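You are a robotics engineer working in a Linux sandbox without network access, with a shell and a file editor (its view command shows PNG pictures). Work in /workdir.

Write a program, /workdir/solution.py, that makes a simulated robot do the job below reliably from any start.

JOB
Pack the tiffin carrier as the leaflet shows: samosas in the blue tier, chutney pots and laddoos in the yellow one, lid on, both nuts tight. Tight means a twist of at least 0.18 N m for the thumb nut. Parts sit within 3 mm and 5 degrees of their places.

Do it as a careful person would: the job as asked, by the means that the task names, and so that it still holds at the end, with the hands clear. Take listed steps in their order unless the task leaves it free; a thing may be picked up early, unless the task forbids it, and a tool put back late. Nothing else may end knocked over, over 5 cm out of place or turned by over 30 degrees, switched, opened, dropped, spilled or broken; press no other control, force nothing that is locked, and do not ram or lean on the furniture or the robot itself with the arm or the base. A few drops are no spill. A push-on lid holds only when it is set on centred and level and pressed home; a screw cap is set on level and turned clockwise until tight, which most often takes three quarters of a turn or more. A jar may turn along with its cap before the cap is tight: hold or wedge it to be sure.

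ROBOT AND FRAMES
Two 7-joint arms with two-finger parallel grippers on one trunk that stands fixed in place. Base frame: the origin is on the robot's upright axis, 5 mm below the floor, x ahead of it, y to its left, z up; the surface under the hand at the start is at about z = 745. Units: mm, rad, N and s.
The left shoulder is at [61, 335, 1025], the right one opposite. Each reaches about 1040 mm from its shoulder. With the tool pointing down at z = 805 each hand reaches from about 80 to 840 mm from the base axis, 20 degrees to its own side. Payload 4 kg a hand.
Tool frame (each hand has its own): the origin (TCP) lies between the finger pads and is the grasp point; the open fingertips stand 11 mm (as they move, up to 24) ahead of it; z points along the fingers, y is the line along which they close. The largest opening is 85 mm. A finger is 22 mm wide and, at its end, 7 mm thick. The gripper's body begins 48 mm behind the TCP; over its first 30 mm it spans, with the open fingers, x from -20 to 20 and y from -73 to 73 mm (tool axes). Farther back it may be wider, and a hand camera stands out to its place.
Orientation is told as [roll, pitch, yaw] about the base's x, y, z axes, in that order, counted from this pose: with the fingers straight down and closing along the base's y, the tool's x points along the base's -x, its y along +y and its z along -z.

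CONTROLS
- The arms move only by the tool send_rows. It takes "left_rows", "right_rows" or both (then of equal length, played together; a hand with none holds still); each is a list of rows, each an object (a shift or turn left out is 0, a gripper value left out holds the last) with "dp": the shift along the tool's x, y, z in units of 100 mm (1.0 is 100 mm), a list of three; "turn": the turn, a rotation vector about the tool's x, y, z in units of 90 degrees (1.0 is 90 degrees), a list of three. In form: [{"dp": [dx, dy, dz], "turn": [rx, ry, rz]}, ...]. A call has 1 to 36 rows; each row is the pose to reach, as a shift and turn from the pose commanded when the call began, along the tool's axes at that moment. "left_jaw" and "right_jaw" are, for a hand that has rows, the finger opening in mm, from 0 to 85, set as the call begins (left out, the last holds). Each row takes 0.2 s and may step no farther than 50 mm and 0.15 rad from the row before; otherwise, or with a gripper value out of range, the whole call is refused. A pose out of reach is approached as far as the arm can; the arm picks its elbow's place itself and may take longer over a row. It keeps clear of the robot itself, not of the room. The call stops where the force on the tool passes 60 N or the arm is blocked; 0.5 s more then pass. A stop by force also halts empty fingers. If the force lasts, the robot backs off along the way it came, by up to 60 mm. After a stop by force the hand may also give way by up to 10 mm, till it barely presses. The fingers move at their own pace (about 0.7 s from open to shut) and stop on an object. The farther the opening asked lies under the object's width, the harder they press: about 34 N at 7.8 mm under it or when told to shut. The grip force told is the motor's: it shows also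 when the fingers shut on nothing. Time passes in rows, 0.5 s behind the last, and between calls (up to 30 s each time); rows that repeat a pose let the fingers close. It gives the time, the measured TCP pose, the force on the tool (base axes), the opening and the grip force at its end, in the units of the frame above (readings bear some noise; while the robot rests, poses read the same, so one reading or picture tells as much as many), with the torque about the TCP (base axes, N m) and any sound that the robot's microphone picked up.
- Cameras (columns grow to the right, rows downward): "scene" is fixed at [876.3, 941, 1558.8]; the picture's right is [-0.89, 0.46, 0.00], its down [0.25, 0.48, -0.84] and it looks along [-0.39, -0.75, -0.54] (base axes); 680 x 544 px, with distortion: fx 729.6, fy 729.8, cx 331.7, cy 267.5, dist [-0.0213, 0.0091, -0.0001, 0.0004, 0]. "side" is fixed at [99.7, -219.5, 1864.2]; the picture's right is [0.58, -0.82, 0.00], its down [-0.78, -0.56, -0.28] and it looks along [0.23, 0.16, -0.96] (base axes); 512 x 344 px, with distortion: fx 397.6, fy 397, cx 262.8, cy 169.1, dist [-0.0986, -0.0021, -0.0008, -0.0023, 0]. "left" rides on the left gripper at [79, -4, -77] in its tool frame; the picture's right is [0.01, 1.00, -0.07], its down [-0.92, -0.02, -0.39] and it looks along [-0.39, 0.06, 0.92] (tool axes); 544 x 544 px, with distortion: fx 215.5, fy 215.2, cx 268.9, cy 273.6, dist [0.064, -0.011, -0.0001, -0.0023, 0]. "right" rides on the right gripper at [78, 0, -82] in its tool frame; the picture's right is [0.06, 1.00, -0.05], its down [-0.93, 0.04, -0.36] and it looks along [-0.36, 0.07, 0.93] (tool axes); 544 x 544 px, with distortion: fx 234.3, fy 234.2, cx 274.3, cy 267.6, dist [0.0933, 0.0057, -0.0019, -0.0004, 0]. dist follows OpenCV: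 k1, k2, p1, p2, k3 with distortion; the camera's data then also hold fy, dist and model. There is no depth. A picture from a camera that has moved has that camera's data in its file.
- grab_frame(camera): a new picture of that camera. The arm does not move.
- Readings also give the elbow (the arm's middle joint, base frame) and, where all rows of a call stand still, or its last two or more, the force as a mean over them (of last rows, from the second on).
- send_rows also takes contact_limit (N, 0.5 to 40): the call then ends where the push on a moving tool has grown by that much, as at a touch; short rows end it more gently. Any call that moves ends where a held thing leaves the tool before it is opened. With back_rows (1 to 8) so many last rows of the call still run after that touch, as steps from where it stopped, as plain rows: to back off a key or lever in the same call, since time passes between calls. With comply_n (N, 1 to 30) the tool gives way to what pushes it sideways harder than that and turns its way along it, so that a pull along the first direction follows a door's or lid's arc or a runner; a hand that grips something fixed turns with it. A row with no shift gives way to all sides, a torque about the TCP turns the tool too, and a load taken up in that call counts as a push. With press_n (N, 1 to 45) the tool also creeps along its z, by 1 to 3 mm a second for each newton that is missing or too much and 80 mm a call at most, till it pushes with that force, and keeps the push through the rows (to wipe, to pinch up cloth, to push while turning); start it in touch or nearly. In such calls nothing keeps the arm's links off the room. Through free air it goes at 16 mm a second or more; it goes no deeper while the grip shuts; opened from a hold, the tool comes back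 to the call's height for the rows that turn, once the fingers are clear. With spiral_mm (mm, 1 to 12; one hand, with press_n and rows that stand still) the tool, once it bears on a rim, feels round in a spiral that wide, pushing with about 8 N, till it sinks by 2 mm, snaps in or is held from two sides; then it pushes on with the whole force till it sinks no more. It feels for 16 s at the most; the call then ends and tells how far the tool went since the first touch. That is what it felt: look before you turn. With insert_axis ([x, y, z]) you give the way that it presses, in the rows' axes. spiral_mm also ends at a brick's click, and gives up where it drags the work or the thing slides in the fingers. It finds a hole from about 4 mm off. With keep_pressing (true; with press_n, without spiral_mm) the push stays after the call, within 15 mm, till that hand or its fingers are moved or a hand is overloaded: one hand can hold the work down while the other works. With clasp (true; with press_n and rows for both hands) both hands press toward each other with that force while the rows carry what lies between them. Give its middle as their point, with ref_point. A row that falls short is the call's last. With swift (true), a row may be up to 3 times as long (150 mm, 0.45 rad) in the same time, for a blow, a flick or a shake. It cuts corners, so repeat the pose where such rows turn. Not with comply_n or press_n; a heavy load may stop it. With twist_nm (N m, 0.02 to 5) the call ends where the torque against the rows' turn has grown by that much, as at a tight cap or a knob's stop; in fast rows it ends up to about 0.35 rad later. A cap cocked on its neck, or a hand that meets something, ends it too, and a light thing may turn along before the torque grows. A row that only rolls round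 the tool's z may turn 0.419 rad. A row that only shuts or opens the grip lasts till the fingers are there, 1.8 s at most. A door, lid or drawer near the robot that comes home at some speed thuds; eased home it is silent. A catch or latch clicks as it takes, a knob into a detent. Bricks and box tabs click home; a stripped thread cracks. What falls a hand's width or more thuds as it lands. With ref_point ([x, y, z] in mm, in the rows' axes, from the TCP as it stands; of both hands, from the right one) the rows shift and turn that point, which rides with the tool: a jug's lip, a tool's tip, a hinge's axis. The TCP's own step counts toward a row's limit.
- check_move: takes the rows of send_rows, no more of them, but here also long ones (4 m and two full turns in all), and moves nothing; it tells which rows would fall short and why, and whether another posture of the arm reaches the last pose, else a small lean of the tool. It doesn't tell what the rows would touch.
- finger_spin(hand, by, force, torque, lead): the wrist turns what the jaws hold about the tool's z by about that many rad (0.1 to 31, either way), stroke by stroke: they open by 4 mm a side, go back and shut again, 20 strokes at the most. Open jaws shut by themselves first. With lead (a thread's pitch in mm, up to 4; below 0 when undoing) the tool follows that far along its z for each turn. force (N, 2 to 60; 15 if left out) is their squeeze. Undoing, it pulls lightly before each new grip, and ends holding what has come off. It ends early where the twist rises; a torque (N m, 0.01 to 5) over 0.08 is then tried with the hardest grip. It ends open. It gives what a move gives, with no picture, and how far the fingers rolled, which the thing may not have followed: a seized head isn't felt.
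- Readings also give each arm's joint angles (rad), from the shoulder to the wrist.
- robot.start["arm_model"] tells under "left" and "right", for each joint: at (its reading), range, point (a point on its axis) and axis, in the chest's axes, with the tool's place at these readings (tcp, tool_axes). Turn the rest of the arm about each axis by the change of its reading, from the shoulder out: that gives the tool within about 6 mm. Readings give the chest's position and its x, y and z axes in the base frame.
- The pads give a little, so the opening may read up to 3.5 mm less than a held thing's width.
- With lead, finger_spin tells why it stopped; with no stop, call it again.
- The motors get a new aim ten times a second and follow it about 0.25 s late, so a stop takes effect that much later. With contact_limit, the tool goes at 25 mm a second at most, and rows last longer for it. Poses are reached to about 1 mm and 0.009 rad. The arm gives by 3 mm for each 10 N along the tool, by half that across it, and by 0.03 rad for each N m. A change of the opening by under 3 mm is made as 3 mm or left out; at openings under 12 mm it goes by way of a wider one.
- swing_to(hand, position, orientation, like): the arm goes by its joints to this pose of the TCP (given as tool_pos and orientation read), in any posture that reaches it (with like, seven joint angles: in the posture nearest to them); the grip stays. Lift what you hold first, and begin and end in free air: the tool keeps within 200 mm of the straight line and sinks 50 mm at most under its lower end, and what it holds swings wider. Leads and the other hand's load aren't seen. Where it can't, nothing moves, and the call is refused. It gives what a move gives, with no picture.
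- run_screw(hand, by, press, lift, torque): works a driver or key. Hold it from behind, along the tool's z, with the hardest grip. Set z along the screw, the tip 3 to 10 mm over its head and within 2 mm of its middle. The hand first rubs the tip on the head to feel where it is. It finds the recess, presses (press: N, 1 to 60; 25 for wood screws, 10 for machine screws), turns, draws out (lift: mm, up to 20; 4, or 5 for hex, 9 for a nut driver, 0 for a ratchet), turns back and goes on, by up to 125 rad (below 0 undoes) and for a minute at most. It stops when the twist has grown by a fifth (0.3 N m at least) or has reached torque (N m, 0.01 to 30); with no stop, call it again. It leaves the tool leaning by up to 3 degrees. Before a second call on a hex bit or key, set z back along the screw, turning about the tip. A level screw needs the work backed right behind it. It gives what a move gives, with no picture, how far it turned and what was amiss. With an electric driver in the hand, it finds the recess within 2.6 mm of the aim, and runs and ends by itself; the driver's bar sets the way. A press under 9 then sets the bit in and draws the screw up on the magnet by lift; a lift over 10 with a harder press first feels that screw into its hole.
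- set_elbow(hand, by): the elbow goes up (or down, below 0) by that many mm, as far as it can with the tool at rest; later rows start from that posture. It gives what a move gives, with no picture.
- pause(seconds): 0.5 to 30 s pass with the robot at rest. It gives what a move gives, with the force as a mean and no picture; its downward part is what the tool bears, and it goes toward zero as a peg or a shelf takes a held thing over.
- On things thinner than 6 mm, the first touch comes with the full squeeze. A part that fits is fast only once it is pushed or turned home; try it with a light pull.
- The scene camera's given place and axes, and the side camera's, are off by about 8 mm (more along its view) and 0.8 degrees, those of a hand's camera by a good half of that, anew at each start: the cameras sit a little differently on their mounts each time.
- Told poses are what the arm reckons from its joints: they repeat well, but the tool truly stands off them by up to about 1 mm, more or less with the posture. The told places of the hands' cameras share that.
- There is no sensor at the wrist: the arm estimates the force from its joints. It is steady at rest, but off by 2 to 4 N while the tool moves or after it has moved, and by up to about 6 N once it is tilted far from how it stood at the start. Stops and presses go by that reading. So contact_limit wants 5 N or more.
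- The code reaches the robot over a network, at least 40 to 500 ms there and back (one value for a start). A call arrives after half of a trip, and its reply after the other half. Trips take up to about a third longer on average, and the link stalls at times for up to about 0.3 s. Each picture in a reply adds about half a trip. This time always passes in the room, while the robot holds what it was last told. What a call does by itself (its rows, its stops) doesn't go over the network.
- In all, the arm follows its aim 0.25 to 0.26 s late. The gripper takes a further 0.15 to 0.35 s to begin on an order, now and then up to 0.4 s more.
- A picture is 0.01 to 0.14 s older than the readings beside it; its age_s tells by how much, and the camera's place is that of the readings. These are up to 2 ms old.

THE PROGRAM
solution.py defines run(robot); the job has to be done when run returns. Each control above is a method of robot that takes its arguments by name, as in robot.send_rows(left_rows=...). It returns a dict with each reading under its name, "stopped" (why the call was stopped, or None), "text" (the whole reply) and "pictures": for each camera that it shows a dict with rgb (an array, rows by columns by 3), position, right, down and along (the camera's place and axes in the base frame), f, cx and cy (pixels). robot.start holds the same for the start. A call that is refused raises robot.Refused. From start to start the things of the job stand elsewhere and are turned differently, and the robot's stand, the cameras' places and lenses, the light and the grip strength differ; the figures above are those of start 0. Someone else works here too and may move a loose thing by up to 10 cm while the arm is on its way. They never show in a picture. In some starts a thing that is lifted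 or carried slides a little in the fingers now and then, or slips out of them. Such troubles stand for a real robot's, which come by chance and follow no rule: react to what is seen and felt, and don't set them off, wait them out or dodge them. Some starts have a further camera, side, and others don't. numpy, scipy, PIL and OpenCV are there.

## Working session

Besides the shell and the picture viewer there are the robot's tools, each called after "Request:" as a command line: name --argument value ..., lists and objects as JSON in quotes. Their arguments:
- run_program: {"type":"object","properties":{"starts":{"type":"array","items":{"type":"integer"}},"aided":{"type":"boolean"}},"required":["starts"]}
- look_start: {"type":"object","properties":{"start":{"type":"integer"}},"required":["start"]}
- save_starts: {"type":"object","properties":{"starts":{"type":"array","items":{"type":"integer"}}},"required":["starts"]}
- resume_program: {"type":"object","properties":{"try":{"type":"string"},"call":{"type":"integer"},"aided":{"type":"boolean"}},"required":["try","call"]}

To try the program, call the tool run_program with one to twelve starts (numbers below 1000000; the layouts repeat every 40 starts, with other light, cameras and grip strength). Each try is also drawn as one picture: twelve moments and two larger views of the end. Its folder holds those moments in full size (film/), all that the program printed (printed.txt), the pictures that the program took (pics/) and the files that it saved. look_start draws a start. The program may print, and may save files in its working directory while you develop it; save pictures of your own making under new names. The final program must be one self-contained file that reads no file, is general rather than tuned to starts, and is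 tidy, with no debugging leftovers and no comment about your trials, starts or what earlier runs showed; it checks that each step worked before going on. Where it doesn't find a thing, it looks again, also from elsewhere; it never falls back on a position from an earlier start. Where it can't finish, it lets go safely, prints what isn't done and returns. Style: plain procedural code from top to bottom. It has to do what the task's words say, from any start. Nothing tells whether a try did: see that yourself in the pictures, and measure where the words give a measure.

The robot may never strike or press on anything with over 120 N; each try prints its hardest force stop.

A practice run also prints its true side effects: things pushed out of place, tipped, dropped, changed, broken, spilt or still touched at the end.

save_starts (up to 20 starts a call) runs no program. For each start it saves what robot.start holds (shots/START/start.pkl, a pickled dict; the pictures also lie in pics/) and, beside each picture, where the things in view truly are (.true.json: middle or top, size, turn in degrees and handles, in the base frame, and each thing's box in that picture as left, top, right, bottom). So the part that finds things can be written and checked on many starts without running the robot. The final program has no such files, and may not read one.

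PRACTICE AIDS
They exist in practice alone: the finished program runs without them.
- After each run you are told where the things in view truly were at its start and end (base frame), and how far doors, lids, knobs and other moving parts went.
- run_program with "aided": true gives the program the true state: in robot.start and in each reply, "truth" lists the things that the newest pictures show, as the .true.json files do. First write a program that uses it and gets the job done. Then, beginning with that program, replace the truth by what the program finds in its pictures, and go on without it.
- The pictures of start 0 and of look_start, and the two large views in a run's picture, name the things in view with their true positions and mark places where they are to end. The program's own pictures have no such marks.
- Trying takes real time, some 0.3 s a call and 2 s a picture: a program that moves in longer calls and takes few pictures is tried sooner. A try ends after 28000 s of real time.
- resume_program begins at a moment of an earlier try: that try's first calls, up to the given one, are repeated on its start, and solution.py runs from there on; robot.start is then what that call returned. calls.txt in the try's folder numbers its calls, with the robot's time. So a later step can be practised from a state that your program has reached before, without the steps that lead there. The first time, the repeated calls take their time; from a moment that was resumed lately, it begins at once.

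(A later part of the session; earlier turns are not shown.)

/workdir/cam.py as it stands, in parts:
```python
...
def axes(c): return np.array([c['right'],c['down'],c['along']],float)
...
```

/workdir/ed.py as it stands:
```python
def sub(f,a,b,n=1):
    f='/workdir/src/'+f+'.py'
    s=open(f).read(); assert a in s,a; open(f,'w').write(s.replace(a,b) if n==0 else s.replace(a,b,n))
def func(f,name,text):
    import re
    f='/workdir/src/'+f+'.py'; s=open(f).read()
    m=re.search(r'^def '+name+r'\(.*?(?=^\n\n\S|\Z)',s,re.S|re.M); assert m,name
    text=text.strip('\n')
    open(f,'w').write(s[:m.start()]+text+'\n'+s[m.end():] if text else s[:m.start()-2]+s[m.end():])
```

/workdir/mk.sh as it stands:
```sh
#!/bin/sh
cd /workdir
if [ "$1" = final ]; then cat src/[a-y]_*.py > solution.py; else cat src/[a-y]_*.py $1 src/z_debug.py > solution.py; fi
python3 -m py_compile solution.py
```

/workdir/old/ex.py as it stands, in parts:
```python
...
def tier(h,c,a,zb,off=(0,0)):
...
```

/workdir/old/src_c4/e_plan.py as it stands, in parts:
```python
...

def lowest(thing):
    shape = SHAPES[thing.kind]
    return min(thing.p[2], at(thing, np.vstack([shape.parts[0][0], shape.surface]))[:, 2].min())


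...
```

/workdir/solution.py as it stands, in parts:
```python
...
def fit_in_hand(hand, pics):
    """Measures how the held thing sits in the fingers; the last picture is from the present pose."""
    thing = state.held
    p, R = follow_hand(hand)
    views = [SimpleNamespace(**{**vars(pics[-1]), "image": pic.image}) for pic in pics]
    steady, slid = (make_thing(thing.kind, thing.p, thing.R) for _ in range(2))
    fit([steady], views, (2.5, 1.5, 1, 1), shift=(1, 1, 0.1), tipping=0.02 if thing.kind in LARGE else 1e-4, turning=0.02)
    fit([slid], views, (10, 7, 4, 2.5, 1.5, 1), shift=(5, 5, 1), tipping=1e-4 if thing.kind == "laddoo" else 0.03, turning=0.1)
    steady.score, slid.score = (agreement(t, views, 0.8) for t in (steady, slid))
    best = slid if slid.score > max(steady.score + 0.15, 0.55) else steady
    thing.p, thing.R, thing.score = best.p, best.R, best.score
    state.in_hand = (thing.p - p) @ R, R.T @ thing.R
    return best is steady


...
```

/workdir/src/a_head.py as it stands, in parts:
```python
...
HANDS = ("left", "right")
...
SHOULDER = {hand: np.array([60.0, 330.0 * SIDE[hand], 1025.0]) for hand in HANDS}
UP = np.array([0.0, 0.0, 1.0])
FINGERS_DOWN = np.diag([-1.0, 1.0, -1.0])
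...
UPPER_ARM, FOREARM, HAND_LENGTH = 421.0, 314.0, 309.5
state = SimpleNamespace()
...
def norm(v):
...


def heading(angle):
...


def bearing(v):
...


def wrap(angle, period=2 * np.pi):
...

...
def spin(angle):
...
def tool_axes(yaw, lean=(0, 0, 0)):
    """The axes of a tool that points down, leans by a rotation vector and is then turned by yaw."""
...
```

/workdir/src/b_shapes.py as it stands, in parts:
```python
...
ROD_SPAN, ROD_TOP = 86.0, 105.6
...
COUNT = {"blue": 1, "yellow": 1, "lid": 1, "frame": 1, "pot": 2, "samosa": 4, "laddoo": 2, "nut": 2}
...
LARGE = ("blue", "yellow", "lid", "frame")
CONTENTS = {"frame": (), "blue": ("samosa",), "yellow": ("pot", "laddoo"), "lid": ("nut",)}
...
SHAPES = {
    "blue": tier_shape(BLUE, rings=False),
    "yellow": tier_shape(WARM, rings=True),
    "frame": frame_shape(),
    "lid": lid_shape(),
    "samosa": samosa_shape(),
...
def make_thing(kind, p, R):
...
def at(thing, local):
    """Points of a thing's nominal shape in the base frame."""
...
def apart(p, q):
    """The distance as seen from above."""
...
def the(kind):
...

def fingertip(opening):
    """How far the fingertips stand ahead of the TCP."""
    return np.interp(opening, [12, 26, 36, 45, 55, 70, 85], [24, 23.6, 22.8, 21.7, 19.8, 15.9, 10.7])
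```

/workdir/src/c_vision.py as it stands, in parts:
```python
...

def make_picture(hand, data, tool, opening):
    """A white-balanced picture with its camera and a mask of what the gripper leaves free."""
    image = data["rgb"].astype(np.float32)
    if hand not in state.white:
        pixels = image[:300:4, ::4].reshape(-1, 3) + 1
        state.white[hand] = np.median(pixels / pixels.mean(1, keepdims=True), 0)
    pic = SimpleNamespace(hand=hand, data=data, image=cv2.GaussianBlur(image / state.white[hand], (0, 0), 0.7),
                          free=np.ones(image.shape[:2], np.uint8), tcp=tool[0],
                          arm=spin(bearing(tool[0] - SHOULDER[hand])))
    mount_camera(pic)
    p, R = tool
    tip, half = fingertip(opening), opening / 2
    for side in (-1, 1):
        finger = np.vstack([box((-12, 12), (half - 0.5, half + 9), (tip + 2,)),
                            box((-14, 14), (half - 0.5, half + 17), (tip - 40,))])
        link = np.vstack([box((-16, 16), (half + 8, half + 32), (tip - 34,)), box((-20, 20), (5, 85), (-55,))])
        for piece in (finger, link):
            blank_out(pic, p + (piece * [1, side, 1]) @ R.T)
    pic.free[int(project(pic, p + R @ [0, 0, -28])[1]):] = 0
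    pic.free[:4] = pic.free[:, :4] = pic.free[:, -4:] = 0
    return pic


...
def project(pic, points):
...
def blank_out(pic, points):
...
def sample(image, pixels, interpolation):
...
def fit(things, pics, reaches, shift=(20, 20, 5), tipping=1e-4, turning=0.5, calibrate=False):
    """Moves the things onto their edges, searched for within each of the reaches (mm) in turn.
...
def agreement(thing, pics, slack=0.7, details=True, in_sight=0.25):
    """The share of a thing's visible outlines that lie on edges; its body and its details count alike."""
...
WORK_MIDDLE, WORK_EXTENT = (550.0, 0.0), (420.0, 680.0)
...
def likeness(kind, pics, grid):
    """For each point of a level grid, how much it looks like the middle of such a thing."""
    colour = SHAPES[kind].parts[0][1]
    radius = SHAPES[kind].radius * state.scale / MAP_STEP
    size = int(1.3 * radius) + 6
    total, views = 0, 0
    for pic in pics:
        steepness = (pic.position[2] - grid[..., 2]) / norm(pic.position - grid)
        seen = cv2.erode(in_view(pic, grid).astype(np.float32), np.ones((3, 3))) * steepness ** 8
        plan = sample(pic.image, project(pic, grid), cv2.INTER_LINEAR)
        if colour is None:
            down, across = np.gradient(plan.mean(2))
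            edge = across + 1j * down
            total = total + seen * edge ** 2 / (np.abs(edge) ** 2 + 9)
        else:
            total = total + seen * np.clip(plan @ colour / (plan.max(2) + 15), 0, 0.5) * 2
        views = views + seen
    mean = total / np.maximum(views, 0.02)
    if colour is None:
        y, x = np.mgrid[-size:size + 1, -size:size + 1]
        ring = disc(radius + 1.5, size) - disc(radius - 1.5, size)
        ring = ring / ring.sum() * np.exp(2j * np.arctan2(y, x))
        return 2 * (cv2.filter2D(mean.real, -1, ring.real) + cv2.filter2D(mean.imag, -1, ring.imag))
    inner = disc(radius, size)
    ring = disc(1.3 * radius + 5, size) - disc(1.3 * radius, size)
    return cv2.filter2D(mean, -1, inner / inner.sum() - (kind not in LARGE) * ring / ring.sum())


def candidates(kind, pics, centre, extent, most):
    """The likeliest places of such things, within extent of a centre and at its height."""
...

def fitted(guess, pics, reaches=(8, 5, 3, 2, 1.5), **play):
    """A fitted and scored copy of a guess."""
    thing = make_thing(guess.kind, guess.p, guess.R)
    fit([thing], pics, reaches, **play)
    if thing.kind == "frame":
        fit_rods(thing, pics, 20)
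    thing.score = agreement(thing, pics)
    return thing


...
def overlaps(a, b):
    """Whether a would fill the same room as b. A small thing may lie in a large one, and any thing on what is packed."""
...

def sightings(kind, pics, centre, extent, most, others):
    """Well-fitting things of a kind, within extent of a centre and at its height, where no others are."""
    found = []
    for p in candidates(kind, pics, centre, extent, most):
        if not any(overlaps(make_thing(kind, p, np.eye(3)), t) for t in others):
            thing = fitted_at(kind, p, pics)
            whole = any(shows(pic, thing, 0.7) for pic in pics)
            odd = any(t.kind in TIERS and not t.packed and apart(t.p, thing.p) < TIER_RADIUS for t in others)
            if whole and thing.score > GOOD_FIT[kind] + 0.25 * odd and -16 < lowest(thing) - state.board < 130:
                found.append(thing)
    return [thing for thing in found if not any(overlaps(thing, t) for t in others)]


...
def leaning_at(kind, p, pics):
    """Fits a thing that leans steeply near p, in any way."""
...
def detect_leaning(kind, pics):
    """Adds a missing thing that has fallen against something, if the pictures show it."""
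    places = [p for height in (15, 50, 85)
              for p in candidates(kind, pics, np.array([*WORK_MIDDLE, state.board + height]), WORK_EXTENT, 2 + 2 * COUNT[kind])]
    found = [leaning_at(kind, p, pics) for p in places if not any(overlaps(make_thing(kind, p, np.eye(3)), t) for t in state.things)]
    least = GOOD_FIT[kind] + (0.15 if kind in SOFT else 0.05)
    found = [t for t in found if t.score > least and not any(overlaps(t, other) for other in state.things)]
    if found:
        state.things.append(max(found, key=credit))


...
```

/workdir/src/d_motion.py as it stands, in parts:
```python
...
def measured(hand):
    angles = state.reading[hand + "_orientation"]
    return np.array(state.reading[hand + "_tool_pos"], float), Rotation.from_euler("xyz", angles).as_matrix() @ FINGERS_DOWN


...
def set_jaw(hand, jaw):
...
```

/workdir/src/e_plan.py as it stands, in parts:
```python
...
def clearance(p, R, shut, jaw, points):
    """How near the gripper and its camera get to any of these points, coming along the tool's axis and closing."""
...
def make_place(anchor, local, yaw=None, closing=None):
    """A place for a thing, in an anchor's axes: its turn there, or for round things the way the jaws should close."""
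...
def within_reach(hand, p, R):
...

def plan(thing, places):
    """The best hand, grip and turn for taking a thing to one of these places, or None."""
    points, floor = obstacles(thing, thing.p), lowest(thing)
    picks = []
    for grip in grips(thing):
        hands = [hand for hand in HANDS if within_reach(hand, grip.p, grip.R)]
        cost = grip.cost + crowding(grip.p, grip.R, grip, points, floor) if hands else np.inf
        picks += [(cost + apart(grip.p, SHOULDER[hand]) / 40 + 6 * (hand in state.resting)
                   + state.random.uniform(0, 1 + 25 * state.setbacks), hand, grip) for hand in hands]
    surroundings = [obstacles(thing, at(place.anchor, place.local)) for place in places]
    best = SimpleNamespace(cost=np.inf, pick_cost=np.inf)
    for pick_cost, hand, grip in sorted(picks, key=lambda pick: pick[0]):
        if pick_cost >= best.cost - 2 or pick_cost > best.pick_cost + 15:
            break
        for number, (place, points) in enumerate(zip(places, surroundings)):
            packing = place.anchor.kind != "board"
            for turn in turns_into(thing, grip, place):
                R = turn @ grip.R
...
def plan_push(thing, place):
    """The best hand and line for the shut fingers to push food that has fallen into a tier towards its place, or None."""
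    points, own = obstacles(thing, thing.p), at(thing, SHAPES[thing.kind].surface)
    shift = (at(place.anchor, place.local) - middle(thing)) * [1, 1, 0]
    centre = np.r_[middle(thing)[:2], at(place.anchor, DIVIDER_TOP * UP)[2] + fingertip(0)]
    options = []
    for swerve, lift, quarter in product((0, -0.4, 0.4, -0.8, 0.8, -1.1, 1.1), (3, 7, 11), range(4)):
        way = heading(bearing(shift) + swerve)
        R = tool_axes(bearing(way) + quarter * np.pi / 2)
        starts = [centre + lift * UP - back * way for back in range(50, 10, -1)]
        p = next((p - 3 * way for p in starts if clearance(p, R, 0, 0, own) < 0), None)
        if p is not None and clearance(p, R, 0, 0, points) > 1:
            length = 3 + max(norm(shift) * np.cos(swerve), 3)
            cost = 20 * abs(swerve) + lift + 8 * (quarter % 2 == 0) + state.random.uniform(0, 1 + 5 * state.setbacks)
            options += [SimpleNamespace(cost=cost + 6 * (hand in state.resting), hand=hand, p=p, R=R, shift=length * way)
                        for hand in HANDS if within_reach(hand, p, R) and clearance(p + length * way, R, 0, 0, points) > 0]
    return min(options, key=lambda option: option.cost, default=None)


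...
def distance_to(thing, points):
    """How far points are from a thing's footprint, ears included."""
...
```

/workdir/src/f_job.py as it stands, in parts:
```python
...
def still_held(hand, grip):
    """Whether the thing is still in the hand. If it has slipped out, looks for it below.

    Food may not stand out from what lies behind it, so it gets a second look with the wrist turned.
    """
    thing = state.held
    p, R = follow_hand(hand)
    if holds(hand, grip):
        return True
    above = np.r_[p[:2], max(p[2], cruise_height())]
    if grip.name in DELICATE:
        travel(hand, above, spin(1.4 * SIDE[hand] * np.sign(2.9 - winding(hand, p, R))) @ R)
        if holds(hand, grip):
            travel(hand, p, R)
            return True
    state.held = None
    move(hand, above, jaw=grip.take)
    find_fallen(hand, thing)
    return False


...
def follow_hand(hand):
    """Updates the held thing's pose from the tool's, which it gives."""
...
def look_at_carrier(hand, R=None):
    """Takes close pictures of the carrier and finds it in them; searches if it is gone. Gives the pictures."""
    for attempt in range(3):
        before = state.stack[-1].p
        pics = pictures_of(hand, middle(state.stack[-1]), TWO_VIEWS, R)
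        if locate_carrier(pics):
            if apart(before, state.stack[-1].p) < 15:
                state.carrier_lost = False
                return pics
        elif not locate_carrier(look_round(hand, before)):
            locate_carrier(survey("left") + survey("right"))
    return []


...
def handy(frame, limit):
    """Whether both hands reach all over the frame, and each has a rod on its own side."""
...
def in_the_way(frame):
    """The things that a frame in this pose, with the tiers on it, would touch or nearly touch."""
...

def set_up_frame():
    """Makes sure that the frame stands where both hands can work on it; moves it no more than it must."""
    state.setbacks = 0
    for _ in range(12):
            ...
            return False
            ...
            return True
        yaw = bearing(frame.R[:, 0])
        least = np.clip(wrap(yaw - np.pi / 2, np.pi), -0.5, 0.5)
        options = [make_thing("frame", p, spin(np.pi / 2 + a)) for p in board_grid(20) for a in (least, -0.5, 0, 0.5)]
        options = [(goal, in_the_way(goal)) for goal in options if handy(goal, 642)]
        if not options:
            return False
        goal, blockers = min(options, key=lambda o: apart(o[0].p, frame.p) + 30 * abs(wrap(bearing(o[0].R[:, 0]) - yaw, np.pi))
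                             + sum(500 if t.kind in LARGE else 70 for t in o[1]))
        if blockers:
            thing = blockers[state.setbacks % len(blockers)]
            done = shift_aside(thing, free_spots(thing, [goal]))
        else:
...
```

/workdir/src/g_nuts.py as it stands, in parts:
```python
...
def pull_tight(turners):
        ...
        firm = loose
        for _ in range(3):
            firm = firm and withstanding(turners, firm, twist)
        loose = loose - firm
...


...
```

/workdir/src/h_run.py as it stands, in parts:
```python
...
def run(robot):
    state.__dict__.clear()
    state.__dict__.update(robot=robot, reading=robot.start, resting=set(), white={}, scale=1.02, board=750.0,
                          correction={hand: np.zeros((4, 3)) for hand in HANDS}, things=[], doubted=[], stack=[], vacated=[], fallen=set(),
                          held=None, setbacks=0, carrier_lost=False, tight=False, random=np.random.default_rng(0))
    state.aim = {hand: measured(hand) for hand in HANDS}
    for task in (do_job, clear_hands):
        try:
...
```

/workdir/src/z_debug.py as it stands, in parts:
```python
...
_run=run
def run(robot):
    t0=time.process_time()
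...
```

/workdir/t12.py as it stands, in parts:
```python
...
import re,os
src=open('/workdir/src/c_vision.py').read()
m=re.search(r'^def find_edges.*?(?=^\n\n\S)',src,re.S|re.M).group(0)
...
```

```bash
cd /workdir && cat > lint.py <<'E'
import ast,glob,re
src=''.join(open(f).read() for f in sorted(glob.glob('src/[a-y]_*.py')))
tree=ast.parse(src)
loads={}
for n in ast.walk(tree):
    if isinstance(n,ast.Name) and isinstance(n.ctx,ast.Load): loads[n.id]=loads.get(n.id,0)+1
top=set()
for n in tree.body:
    if isinstance(n,ast.FunctionDef): names=[n.name]
    elif isinstance(n,ast.Assign): names=[x.id for t in n.targets for x in ast.walk(t) if isinstance(x,ast.Name)]
    elif isinstance(n,(ast.Import,ast.ImportFrom)): names=[a.asname or a.name for a in n.names]
    else: names=[]
    for x in names:
        if x in top: print('twice',x)
        top.add(x)
        if x not in loads and x!='run': print('unused',x)
import builtins
for n in tree.body:
    if isinstance(n,ast.FunctionDef):
        st={x.id for x in ast.walk(n) if isinstance(x,ast.Name) and isinstance(x.ctx,ast.Store)}|{a.arg for x in ast.walk(n) if isinstance(x,ast.arguments) for a in x.args+[y for y in (x.vararg,x.kwarg) if y]}
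        ld={x.id for x in ast.walk(n) if isinstance(x,ast.Name) and isinstance(x.ctx,ast.Load)}
        for x in st-ld-{'_'}: print('unused local',n.name,x)
        for x in st&top: print('shadows',n.name,x)
        for x in ld-st-top-set(dir(builtins)): print('undefined',n.name,x)
for f in sorted(glob.glob('src/[a-y]_*.py')):
    for i,l in enumerate(open(f)):
        if len(l)>121: print(f[4:9],i+1,len(l)-1,l.strip()[:200])
E
python3 lint.py
```

```text
shadows fingertip opening
shadows make_picture opening
shadows likeness plan
shadows fitted play
shadows fit_rods play
shadows grips holds
unused local let_go p
unused local look_at_carrier attempt
undefined run error
c_vis 298 121 guesses = [make_thing("frame", frame.p, spin(a) @ frame.R) for a in np.linspace(-1, 1, 17) * min(play, 6) / ROD_SPAN]
c_vis 313 121 """Whether a would fill the same room as b. A small thing may lie in a large one, and any thing on what is packed."""
c_vis 368 128 for p in candidates(kind, pics, np.array([*WORK_MIDDLE, state.board + height]), WORK_EXTENT, 2 + 2 * COUNT[kind])]
c_vis 369 133 found = [leaning_at(kind, p, pics) for p in places if not any(overlaps(make_thing(kind, p, np.eye(3)), t) for t in state.things)]
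c_vis 381 121 others = [t for t in state.things if t is not thing and t is not state.held and not (t.packed and carried_along)]
d_mot 10 124 return np.array(state.reading[hand + "_tool_pos"], float), Rotation.from_euler("xyz", angles).as_matrix() @ FINGERS_DOWN
d_mot 44 122 slope = np.arcsin(arm[2] / length) - np.arccos((length ** 2 + FOREARM ** 2 - UPPER_ARM ** 2) / (2 * length * FOREARM))
d_mot 121 125 count = int(max(1, np.ceil(norm(b - a) / (35 if state.held else 48)), np.ceil((abs(turn) + norm(lean1 - lean0)) / 0.14)))
d_mot 123 130 poses += [(a + (b - a) * s, tool_axes(yaw0 + turn * s, lean0 + (lean1 - lean0) * s)) for s in np.arange(1, count + 1) / count]
e_pla 21 126 holds += [("wall", 73.5 * heading(a) + 31 * UP, a, 9, pitches, 60) for a in np.radians([50, 90, 130, -50, -90, -130])]
e_pla 23 121 holds = [(kind, (0, 0, 32.3), 0, 12, [(a, b, 0) for a in (0, -0.15, 0.15, -0.3, 0.3) for _, b, _ in pitches], 0)]
e_pla 67 121 return next((h for h in np.arange(0.5, 14, 0.5) if clearance(p + h * UP, R, grip.width, grip.release, points) > 1.2),
e_pla 102 122 """The rotations that take a gripped thing into a place. One that lies on its side is tipped till it falls upright."""
e_pla 171 122 cost = -10 * min(gap, 1.5) + 6 * (hand in state.resting) + state.random.uniform(0, 1 + 5 * state.setbacks)
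e_pla 177 122 """The best hand and line for the shut fingers to push food that has fallen into a tier towards its place, or None."""
e_pla 190 121 options += [SimpleNamespace(cost=cost + 6 * (hand in state.resting), hand=hand, p=p, R=R, shift=length * way)
e_pla 191 123 for hand in HANDS if within_reach(hand, p, R) and clearance(p + length * way, R, 0, 0, points) > 0]
e_pla 227 127 if room[i] > 3 and 270 < nearest[i] < 680 and len(spots) < 8 and all(apart(grid[i], p) > 35 for p in [*spots, *avoid]):
f_job 97 123 state.vacated = [make_place(make_thing("board", thing.p, thing.R), (0, 0, 0), yaw=0.0)] * (thing.kind in LARGE)
f_job 158 122 fit([steady], views, (2.5, 1.5, 1, 1), shift=(1, 1, 0.1), tipping=0.02 if thing.kind in LARGE else 1e-4, turning=0.02)
f_job 159 127 fit([slid], views, (10, 7, 4, 2.5, 1.5, 1), shift=(5, 5, 1), tipping=1e-4 if thing.kind == "laddoo" else 0.03, turning=0.1)
f_job 182 127 R = spin(wrap(bearing(place.anchor.R[:, 0]) + place.yaw - bearing(R @ axes[:, 0]), SHAPES[state.held.kind].period)) @ R
f_job 249 125 blank_out(pics[-1], at(thing, np.vstack([SHAPES[thing.kind].parts[0][0], SHAPES[thing.kind].surface]) * [1.03, 1.03, 1]))
f_job 386 124 for thing in [t for t in state.things if t.kind in CONTENTS[state.stack[-1].kind] and apart(t.p, the("frame").p) < 100]:
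f_job 417 124 """Puts things of a kind into their places till all are there or an earlier step needs mending. False if it is stuck."""
f_job 464 125 """Deals with food that lies amiss in its tier: slides it, takes it out again or pushes it. Tells whether that worked."""
f_job 514 123 return [t for t in state.things if t.kind != "frame" and apart(t.p, frame.p) < 230 and distance_to(t, edge).min() < 10]
f_job 534 127 goal, blockers = min(options, key=lambda o: apart(o[0].p, frame.p) + 30 * abs(wrap(bearing(o[0].R[:, 0]) - yaw, np.pi))
g_nut 113 125 """Tightens both nuts at once, a hand on each, since one alone would lever the tiers up. Tells whether they are tight."""
h_run 35 139 correction={hand: np.zeros((4, 3)) for hand in HANDS}, things=[], doubted=[], stack=[], vacated=[], fallen=set(),
```

```bash
cd /workdir && mkdir -p old/c9 && cp src/*.py old/c9/ && python3 lint.py | wc -l && grep -n "straightened\|enough" src/*.py
```

```text
39
src/a_head.py:72:def straightened(R):
src/e_plan.py:104:    enough = 1.0 if thing.kind == "nut" and tilt(thing) < 2.5 else 1.25
src/e_plan.py:105:    upright = rotation(-heading(bearing(lean)) * min(tilt(thing), enough))
src/f_job.py:67:    view = straightened(grip.R)
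src/f_job.py:207:    if not locate(thing, pictures_of(hand, middle(thing), TWO_VIEWS, straightened(R))):
```

```bash
cd /workdir && python3 - <<'E'
from ed import *
# shadowing
sub('b_shapes','def fingertip(opening):','def fingertip(jaw):')
sub('b_shapes','np.interp(opening,','np.interp(jaw,')
sub('c_vision','def make_picture(hand, data, tool, opening):','def make_picture(hand, data, tool, jaw):')
sub('c_vision','tip, half = fingertip(opening), opening / 2','tip, half = fingertip(jaw), jaw / 2')
sub('c_vision','''        plan = sample(pic.image, project(pic, grid), cv2.INTER_LINEAR)''','''        top_view = sample(pic.image, project(pic, grid), cv2.INTER_LINEAR)''')
sub('c_vision','np.gradient(plan.mean(2))','np.gradient(top_view.mean(2))')
sub('c_vision','np.clip(plan @ colour / (plan.max(2) + 15), 0, 0.5)','np.clip(top_view @ colour / (top_view.max(2) + 15), 0, 0.5)')
sub('c_vision','reaches=(8, 5, 3, 2, 1.5), **play):','reaches=(8, 5, 3, 2, 1.5), **leeway):')
sub('c_vision','fit([thing], pics, reaches, **play)','fit([thing], pics, reaches, **leeway)')
func('c_vision','fit_rods','''
def fit_rods(frame, pics, leeway):
    """Fits the frame after a fine search over its turn, since one side of a rod looks like the other."""
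    turns = np.linspace(-1, 1, 17) * min(leeway, 6) / ROD_SPAN
    guesses = [make_thing("frame", frame.p, spin(a) @ frame.R) for a in turns]
    frame.R = max(guesses, key=lambda t: agreement(t, pics)).R
    fit([frame], pics, (1.5, 1, 1), shift=(leeway, leeway, leeway), turning=leeway / ROD_SPAN)
''')
sub('c_vision','''    """Whether a would fill the same room as b. A small thing may lie in a large one, and any thing on what is packed."""''',
 '''    """Whether a would fill the same room as b. A small thing may lie in a large one, and any on what is packed."""''')
# a helper for "is this spot taken"
sub('c_vision','''def sightings(kind, pics, centre, extent, most, others):''','''def vacant(kind, p, others):
    """Whether these other things leave room for such a thing at p."""
    return not any(overlaps(make_thing(kind, p, np.eye(3)), t) for t in others)


def sightings(kind, pics, centre, extent, most, others):''')
sub('c_vision','''        if not any(overlaps(make_thing(kind, p, np.eye(3)), t) for t in others):
            thing''','''        if vacant(kind, p, others):
            thing''')
sub('c_vision','''    places = [p for height in (15, 50, 85)
              for p in candidates(kind, pics, np.array([*WORK_MIDDLE, state.board + height]), WORK_EXTENT, 2 + 2 * COUNT[kind])]
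    found = [leaning_at(kind, p, pics) for p in places if not any(overlaps(make_thing(kind, p, np.eye(3)), t) for t in state.things)]
''','''    centres = [np.array([*WORK_MIDDLE, state.board + height]) for height in (15, 50, 85)]
    places = [p for centre in centres for p in candidates(kind, pics, centre, WORK_EXTENT, 2 + 2 * COUNT[kind])]
    found = [leaning_at(kind, p, pics) for p in places if vacant(kind, p, state.things)]
''')
sub('c_vision','''        others = [t for t in state.things if t is not thing and t is not state.held and not (t.packed and carried_along)]
''','''        others = [t for t in state.things
                  if t is not thing and t is not state.held and not (t.packed and carried_along)]
''')
# motion
sub('d_motion','''    angles = state.reading[hand + "_orientation"]
    return np.array(state.reading[hand + "_tool_pos"], float), Rotation.from_euler("xyz", angles).as_matrix() @ FINGERS_DOWN
''','''    turn = Rotation.from_euler("xyz", state.reading[hand + "_orientation"]).as_matrix()
    return np.array(state.reading[hand + "_tool_pos"], float), turn @ FINGERS_DOWN
''')
sub('d_motion','''    slope = np.arcsin(arm[2] / length) - np.arccos((length ** 2 + FOREARM ** 2 - UPPER_ARM ** 2) / (2 * length * FOREARM))
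''','''    corner = np.arccos((length ** 2 + FOREARM ** 2 - UPPER_ARM ** 2) / (2 * length * FOREARM))
    slope = np.arcsin(arm[2] / length) - corner
''')
sub('d_motion','''    count = int(max(1, np.ceil(norm(b - a) / (35 if state.held else 48)), np.ceil((abs(turn) + norm(lean1 - lean0)) / 0.14)))
''','''    step = 35 if state.held else 48
    count = int(max(1, np.ceil(norm(b - a) / step), np.ceil((abs(turn) + norm(lean1 - lean0)) / 0.14)))
''')
sub('d_motion','''    poses += [(a + (b - a) * s, tool_axes(yaw0 + turn * s, lean0 + (lean1 - lean0) * s)) for s in np.arange(1, count + 1) / count]
''','''    poses += [(a + (b - a) * s, tool_axes(yaw0 + turn * s, lean0 + (lean1 - lean0) * s))
              for s in np.arange(1, count + 1) / count]
''')
# plan
s=open('src/e_plan.py').read()
import re
s=re.sub(r'\bholds( \+?=|:)',r'spots\1',s); open('src/e_plan.py','w').write(s)
sub('e_plan','''        spots += [("wall", 73.5 * heading(a) + 31 * UP, a, 9, pitches, 60) for a in np.radians([50, 90, 130, -50, -90, -130])]
''','''        spots += [("wall", 73.5 * heading(a) + 31 * UP, a, 9, pitches, 60)
                  for a in np.radians([50, 90, 130, -50, -90, -130])]
''')
sub('e_plan','''        spots = [(kind, (0, 0, 32.3), 0, 12, [(a, b, 0) for a in (0, -0.15, 0.15, -0.3, 0.3) for _, b, _ in pitches], 0)]
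''','''        leans = [(a, b, 0) for a in (0, -0.15, 0.15, -0.3, 0.3) for _, b, _ in pitches]
        spots = [(kind, (0, 0, 32.3), 0, 12, leans, 0)]
''')
sub('e_plan','''    return next((h for h in np.arange(0.5, 14, 0.5) if clearance(p + h * UP, R, grip.width, grip.release, points) > 1.2),
                np.inf)
''','''    heights = np.arange(0.5, 14, 0.5)
    return next((h for h in heights if clearance(p + h * UP, R, grip.width, grip.release, points) > 1.2), np.inf)
''')
sub('e_plan','''One that lies on its side is tipped till it falls upright."""''','''One on its side is tipped till it falls upright."""''')
sub('e_plan','''                cost = -10 * min(gap, 1.5) + 6 * (hand in state.resting) + state.random.uniform(0, 1 + 5 * state.setbacks)
''','''                cost = -10 * min(gap, 1.5) + 6 * (hand in state.resting) + variety(5)
''')
sub('e_plan','''def plan(thing, places):''','''def variety(amount):
    """A random cost that grows with each setback, so that other ways get their turn."""
    return state.random.uniform(0, 1 + amount * state.setbacks)


def plan(thing, places):''')
sub('e_plan','''        picks += [(cost + apart(grip.p, SHOULDER[hand]) / 40 + 6 * (hand in state.resting)
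                   + state.random.uniform(0, 1 + 25 * state.setbacks), hand, grip) for hand in hands]
''','''        picks += [(cost + apart(grip.p, SHOULDER[hand]) / 40 + 6 * (hand in state.resting) + variety(25), hand, grip)
                  for hand in hands]
''')
sub('e_plan','''    """The best hand and line for the shut fingers to push food that has fallen into a tier towards its place, or None."""''','''    """The best hand and line for the shut fingers to push fallen food in its tier towards its place, or None."""''')
sub('e_plan','''        if p is not None and clearance(p, R, 0, 0, points) > 1:
            length = 3 + max(norm(shift) * np.cos(swerve), 3)
            cost = 20 * abs(swerve) + lift + 8 * (quarter % 2 == 0) + state.random.uniform(0, 1 + 5 * state.setbacks)
            options += [SimpleNamespace(cost=cost + 6 * (hand in state.resting), hand=hand, p=p, R=R, shift=length * way)
                        for hand in HANDS if within_reach(hand, p, R) and clearance(p + length * way, R, 0, 0, points) > 0]
''','''        stroke = (3 + max(norm(shift) * np.cos(swerve), 3)) * way
        if p is not None and clearance(p, R, 0, 0, points) > 1 and clearance(p + stroke, R, 0, 0, points) > 0:
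            cost = 20 * abs(swerve) + lift + 8 * (quarter % 2 == 0) + variety(5)
            options += [SimpleNamespace(cost=cost + 6 * (hand in state.resting), hand=hand, p=p, R=R, shift=stroke)
                        for hand in HANDS if within_reach(hand, p, R)]
''')
sub('e_plan','''        if room[i] > 3 and 270 < nearest[i] < 680 and len(spots) < 8 and all(apart(grid[i], p) > 35 for p in [*spots, *avoid]):
''','''        usable = room[i] > 3 and 270 < nearest[i] < 680
        if usable and len(spots) < 8 and all(apart(grid[i], p) > 35 for p in [*spots, *avoid]):
''')
# job
sub('f_job','''            state.vacated = [make_place(make_thing("board", thing.p, thing.R), (0, 0, 0), yaw=0.0)] * (thing.kind in LARGE)
''','''            origin = make_place(make_thing("board", thing.p, thing.R), (0, 0, 0), yaw=0.0)
            state.vacated = [origin] if thing.kind in LARGE else []
''')
sub('f_job','''    fit([steady], views, (2.5, 1.5, 1, 1), shift=(1, 1, 0.1), tipping=0.02 if thing.kind in LARGE else 1e-4, turning=0.02)
    fit([slid], views, (10, 7, 4, 2.5, 1.5, 1), shift=(5, 5, 1), tipping=1e-4 if thing.kind == "laddoo" else 0.03, turning=0.1)
''','''    fit([steady], views, (2.5, 1.5, 1, 1), shift=(1, 1, 0.1), turning=0.02,
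        tipping=0.02 if thing.kind in LARGE else 1e-4)
    fit([slid], views, (10, 7, 4, 2.5, 1.5, 1), shift=(5, 5, 1), turning=0.1,
        tipping=1e-4 if thing.kind == "laddoo" else 0.03)
''')
sub('f_job','''        R = spin(wrap(bearing(place.anchor.R[:, 0]) + place.yaw - bearing(R @ axes[:, 0]), SHAPES[state.held.kind].period)) @ R
''','''        turn = bearing(place.anchor.R[:, 0]) + place.yaw - bearing(R @ axes[:, 0])
        R = spin(wrap(turn, SHAPES[state.held.kind].period)) @ R
''')
sub('f_job','''    blank_out(pics[-1], at(thing, np.vstack([SHAPES[thing.kind].parts[0][0], SHAPES[thing.kind].surface]) * [1.03, 1.03, 1]))
''','''    blank_out(pics[-1], at(thing, outer_points(thing.kind) * [1.03, 1.03, 1]))
''')
sub('b_shapes','''def lowest(thing):
    shape = SHAPES[thing.kind]
    return min(thing.p[2], at(thing, np.vstack([shape.parts[0][0], shape.surface]))[:, 2].min())
''','''def outer_points(kind):
    return np.vstack([SHAPES[kind].parts[0][0], SHAPES[kind].surface])


def lowest(thing):
    return min(thing.p[2], at(thing, outer_points(thing.kind))[:, 2].min())
''')
sub('f_job','''    for thing in [t for t in state.things if t.kind in CONTENTS[state.stack[-1].kind] and apart(t.p, the("frame").p) < 100]:
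''','''    kinds = CONTENTS[state.stack[-1].kind]
    for thing in [t for t in state.things if t.kind in kinds and apart(t.p, the("frame").p) < 100]:
''')
sub('f_job','''    """Puts things of a kind into their places till all are there or an earlier step needs mending. False if it is stuck."""''','''    """Packs things of a kind till all are in place or an earlier step needs mending. False if it is stuck."""''')
sub('f_job','''    """Deals with food that lies amiss in its tier: slides it, takes it out again or pushes it. Tells whether that worked."""''','''    """Slides, takes out again or pushes food that lies amiss in its tier. Tells whether that worked."""''')
sub('f_job','''    return [t for t in state.things if t.kind != "frame" and apart(t.p, frame.p) < 230 and distance_to(t, edge).min() < 10]
''','''    return [t for t in state.things
            if t.kind != "frame" and apart(t.p, frame.p) < 230 and distance_to(t, edge).min() < 10]
''')
sub('f_job','''        options = [(goal, in_the_way(goal)) for goal in options if handy(goal, 642)]
        if not options:
            return False
        goal, blockers = min(options, key=lambda o: apart(o[0].p, frame.p) + 30 * abs(wrap(bearing(o[0].R[:, 0]) - yaw, np.pi))
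                             + sum(500 if t.kind in LARGE else 70 for t in o[1]))
        if blockers:
''','''        goal = min((goal for goal in options if handy(goal, 642)), key=effort_to_reach, default=None)
        if goal is None:
            return False
        blockers = in_the_way(goal)
        if blockers:
''')
sub('f_job','''def set_up_frame():''','''def effort_to_reach(goal):
    """A cost for bringing the frame into this pose and clearing the way for it."""
    frame = the("frame")
    turn = wrap(bearing(goal.R[:, 0]) - bearing(frame.R[:, 0]), np.pi)
    return apart(goal.p, frame.p) + 30 * abs(turn) + sum(500 if t.kind in LARGE else 70 for t in in_the_way(goal))


def set_up_frame():''')
sub('f_job','''        yaw = bearing(frame.R[:, 0])
        least = np.clip(wrap(yaw - np.pi / 2, np.pi), -0.5, 0.5)
''','''        least = np.clip(wrap(bearing(frame.R[:, 0]) - np.pi / 2, np.pi), -0.5, 0.5)
''')
sub('f_job','''    p, R = follow_hand(hand)
    state.held = None
    set_jaw(hand, grip.release)''','''    _, R = follow_hand(hand)
    state.held = None
    set_jaw(hand, grip.release)''')
sub('f_job','''    for attempt in range(3):
        before''','''    for _ in range(3):
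        before''')
sub('g_nuts','''    """Tightens both nuts at once, a hand on each, since one alone would lever the tiers up. Tells whether they are tight."""''','''    """Tightens both nuts at once, a hand on each, as one alone would lever the tiers up. Tells whether it did."""''')
sub('h_run','''    state.__dict__.clear()
    state.__dict__.update(robot=robot, reading=robot.start, resting=set(), white={}, scale=1.02, board=750.0,
                          correction={hand: np.zeros((4, 3)) for hand in HANDS}, things=[], doubted=[], stack=[], vacated=[], fallen=set(),
                          held=None, setbacks=0, carrier_lost=False, tight=False, random=np.random.default_rng(0))
    state.aim = {hand: measured(hand) for hand in HANDS}
''','''    start_afresh(robot)
''')
sub('h_run','''def run(robot):''','''def start_afresh(robot):
    state.robot, state.reading = robot, robot.start
    state.aim = {hand: measured(hand) for hand in HANDS}    # the poses last commanded
    state.resting = set()                                   # the parked hands
    state.white = {}                                        # each camera's colour cast
    state.correction = {hand: np.zeros((4, 3)) for hand in HANDS}
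    state.scale, state.board = 1.02, 750.0                  # rough, until the first look has measured them
    state.things = []
    state.stack = []                                        # the carrier's parts that are in place, from the bottom up
    state.held = state.in_hand = None                       # what a hand holds, and its pose in the tool's axes
    state.doubted = []                                      # sightings of things that couldn't be taken
    state.vacated = []                                      # where the large part taken last came from
    state.fallen = set()                                    # the kinds of things that may lie on another face
    state.setbacks = 0
    state.carrier_lost = state.tight = False
    state.random = np.random.default_rng(0)


def run(robot):''')
E
python3 lint.py; grep -n "fit_in_hand" src/*.py
```

```text
undefined run error
src/f_job.py:12:    fit_in_hand(hand, [picture(hand)])
src/f_job.py:153:def fit_in_hand(hand, pics):
src/f_job.py:206:    fit_in_hand(hand, [picture(hand)])
src/f_job.py:252:    fit_in_hand(hand, pics)
src/z_debug.py:45:_wrap('fit_in_hand',extra=lambda h,p:'%s in%s'%(_d(state.held),state.in_hand[0]))
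```

```bash
cd /workdir && python3 - <<'E'
from ed import *
sub('f_job','''    state.in_hand = (thing.p - p) @ R, R.T @ thing.R
    return best is steady
''','''    state.in_hand = (thing.p - p) @ R, R.T @ thing.R
''')
E
python3 lint.py; ./mk.sh && wc -l solution.py; sed -n 12,50p src/e_plan.py
```

```text
undefined run error
2077 solution.py


def grips(thing):
    """The ways to take a thing: the tool's pose, the jaw's openings and how much each way is disliked."""
    kind, axes = thing.kind, thing.R
    pitches = [(0, a, 0) for a in (0, -0.2, 0.2, -0.4, 0.4)]
    if kind in TIERS:
        diagonals = np.radians([135, 45] if kind == "blue" else [135])
        spots = [("cross", (0, 0, TIER_FLOOR), a, -2.4, pitches[:1], 0) for a in diagonals]
        spots += [("wall", 73.5 * heading(a) + 31 * UP, a, 9, pitches, 60)
                  for a in np.radians([50, 90, 130, -50, -90, -130])]
    elif kind == "lid":
        leans = [(a, b, 0) for a in (0, -0.15, 0.15, -0.3, 0.3) for _, b, _ in pitches]
        spots = [(kind, (0, 0, 32.3), 0, 12, leans, 0)]
    elif kind == "frame":
        spots = [(kind, (side * ROD_SPAN, 0, 68), 0, 17, pitches, 0) for side in (-1, 1)]
    elif kind == "samosa":
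        spots = [(kind, 5.6 * heading(a) + 10.4 * UP, a, 3.9, pitches, 0) for a in np.radians([0, 120, 240])]
    else:
        height, depth = {"pot": (28, 10), "laddoo": (13.6, 5), "nut": (7, 3.8)}[kind]
        lean = lean_of(thing.R[:, 2])
        axes = rotation(lean)
        ways = bearing(lean) + np.arange(1 if np.sin(norm(lean)) > 0.6 else 12) * np.pi / 12
        if norm(lean) > 0.1:
            pitches = [(0, side * norm(lean) + a, 0) for side in (-1, 1) for a in np.linspace(-0.9, 0.9, 13)]
        if norm(lean) > 0.7:
            height, depth = SHAPES[kind].height / 2, 5
        spots = [(kind, height * UP, a, depth, pitches, 0) for a in ways]
    options = []
    for name, point, closing, depth, leans, dislike in spots:
        width, to_take, to_release = GRIP[name]
        to_take = 7 if in_carrier(thing) else to_take
        width *= 1 if name == "cross" else state.scale
        for flip in (-1, 1):
            for lean in leans:
                R = axes @ tool_axes(closing + flip * np.pi / 2, lean)
                slant = norm(lean_of(-R[:, 2]))
                if slant < 1.0:
                    p = at(thing, point) + R[:, 2] * (depth - (kind == "nut") * 8 * slant - fingertip(width))
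```

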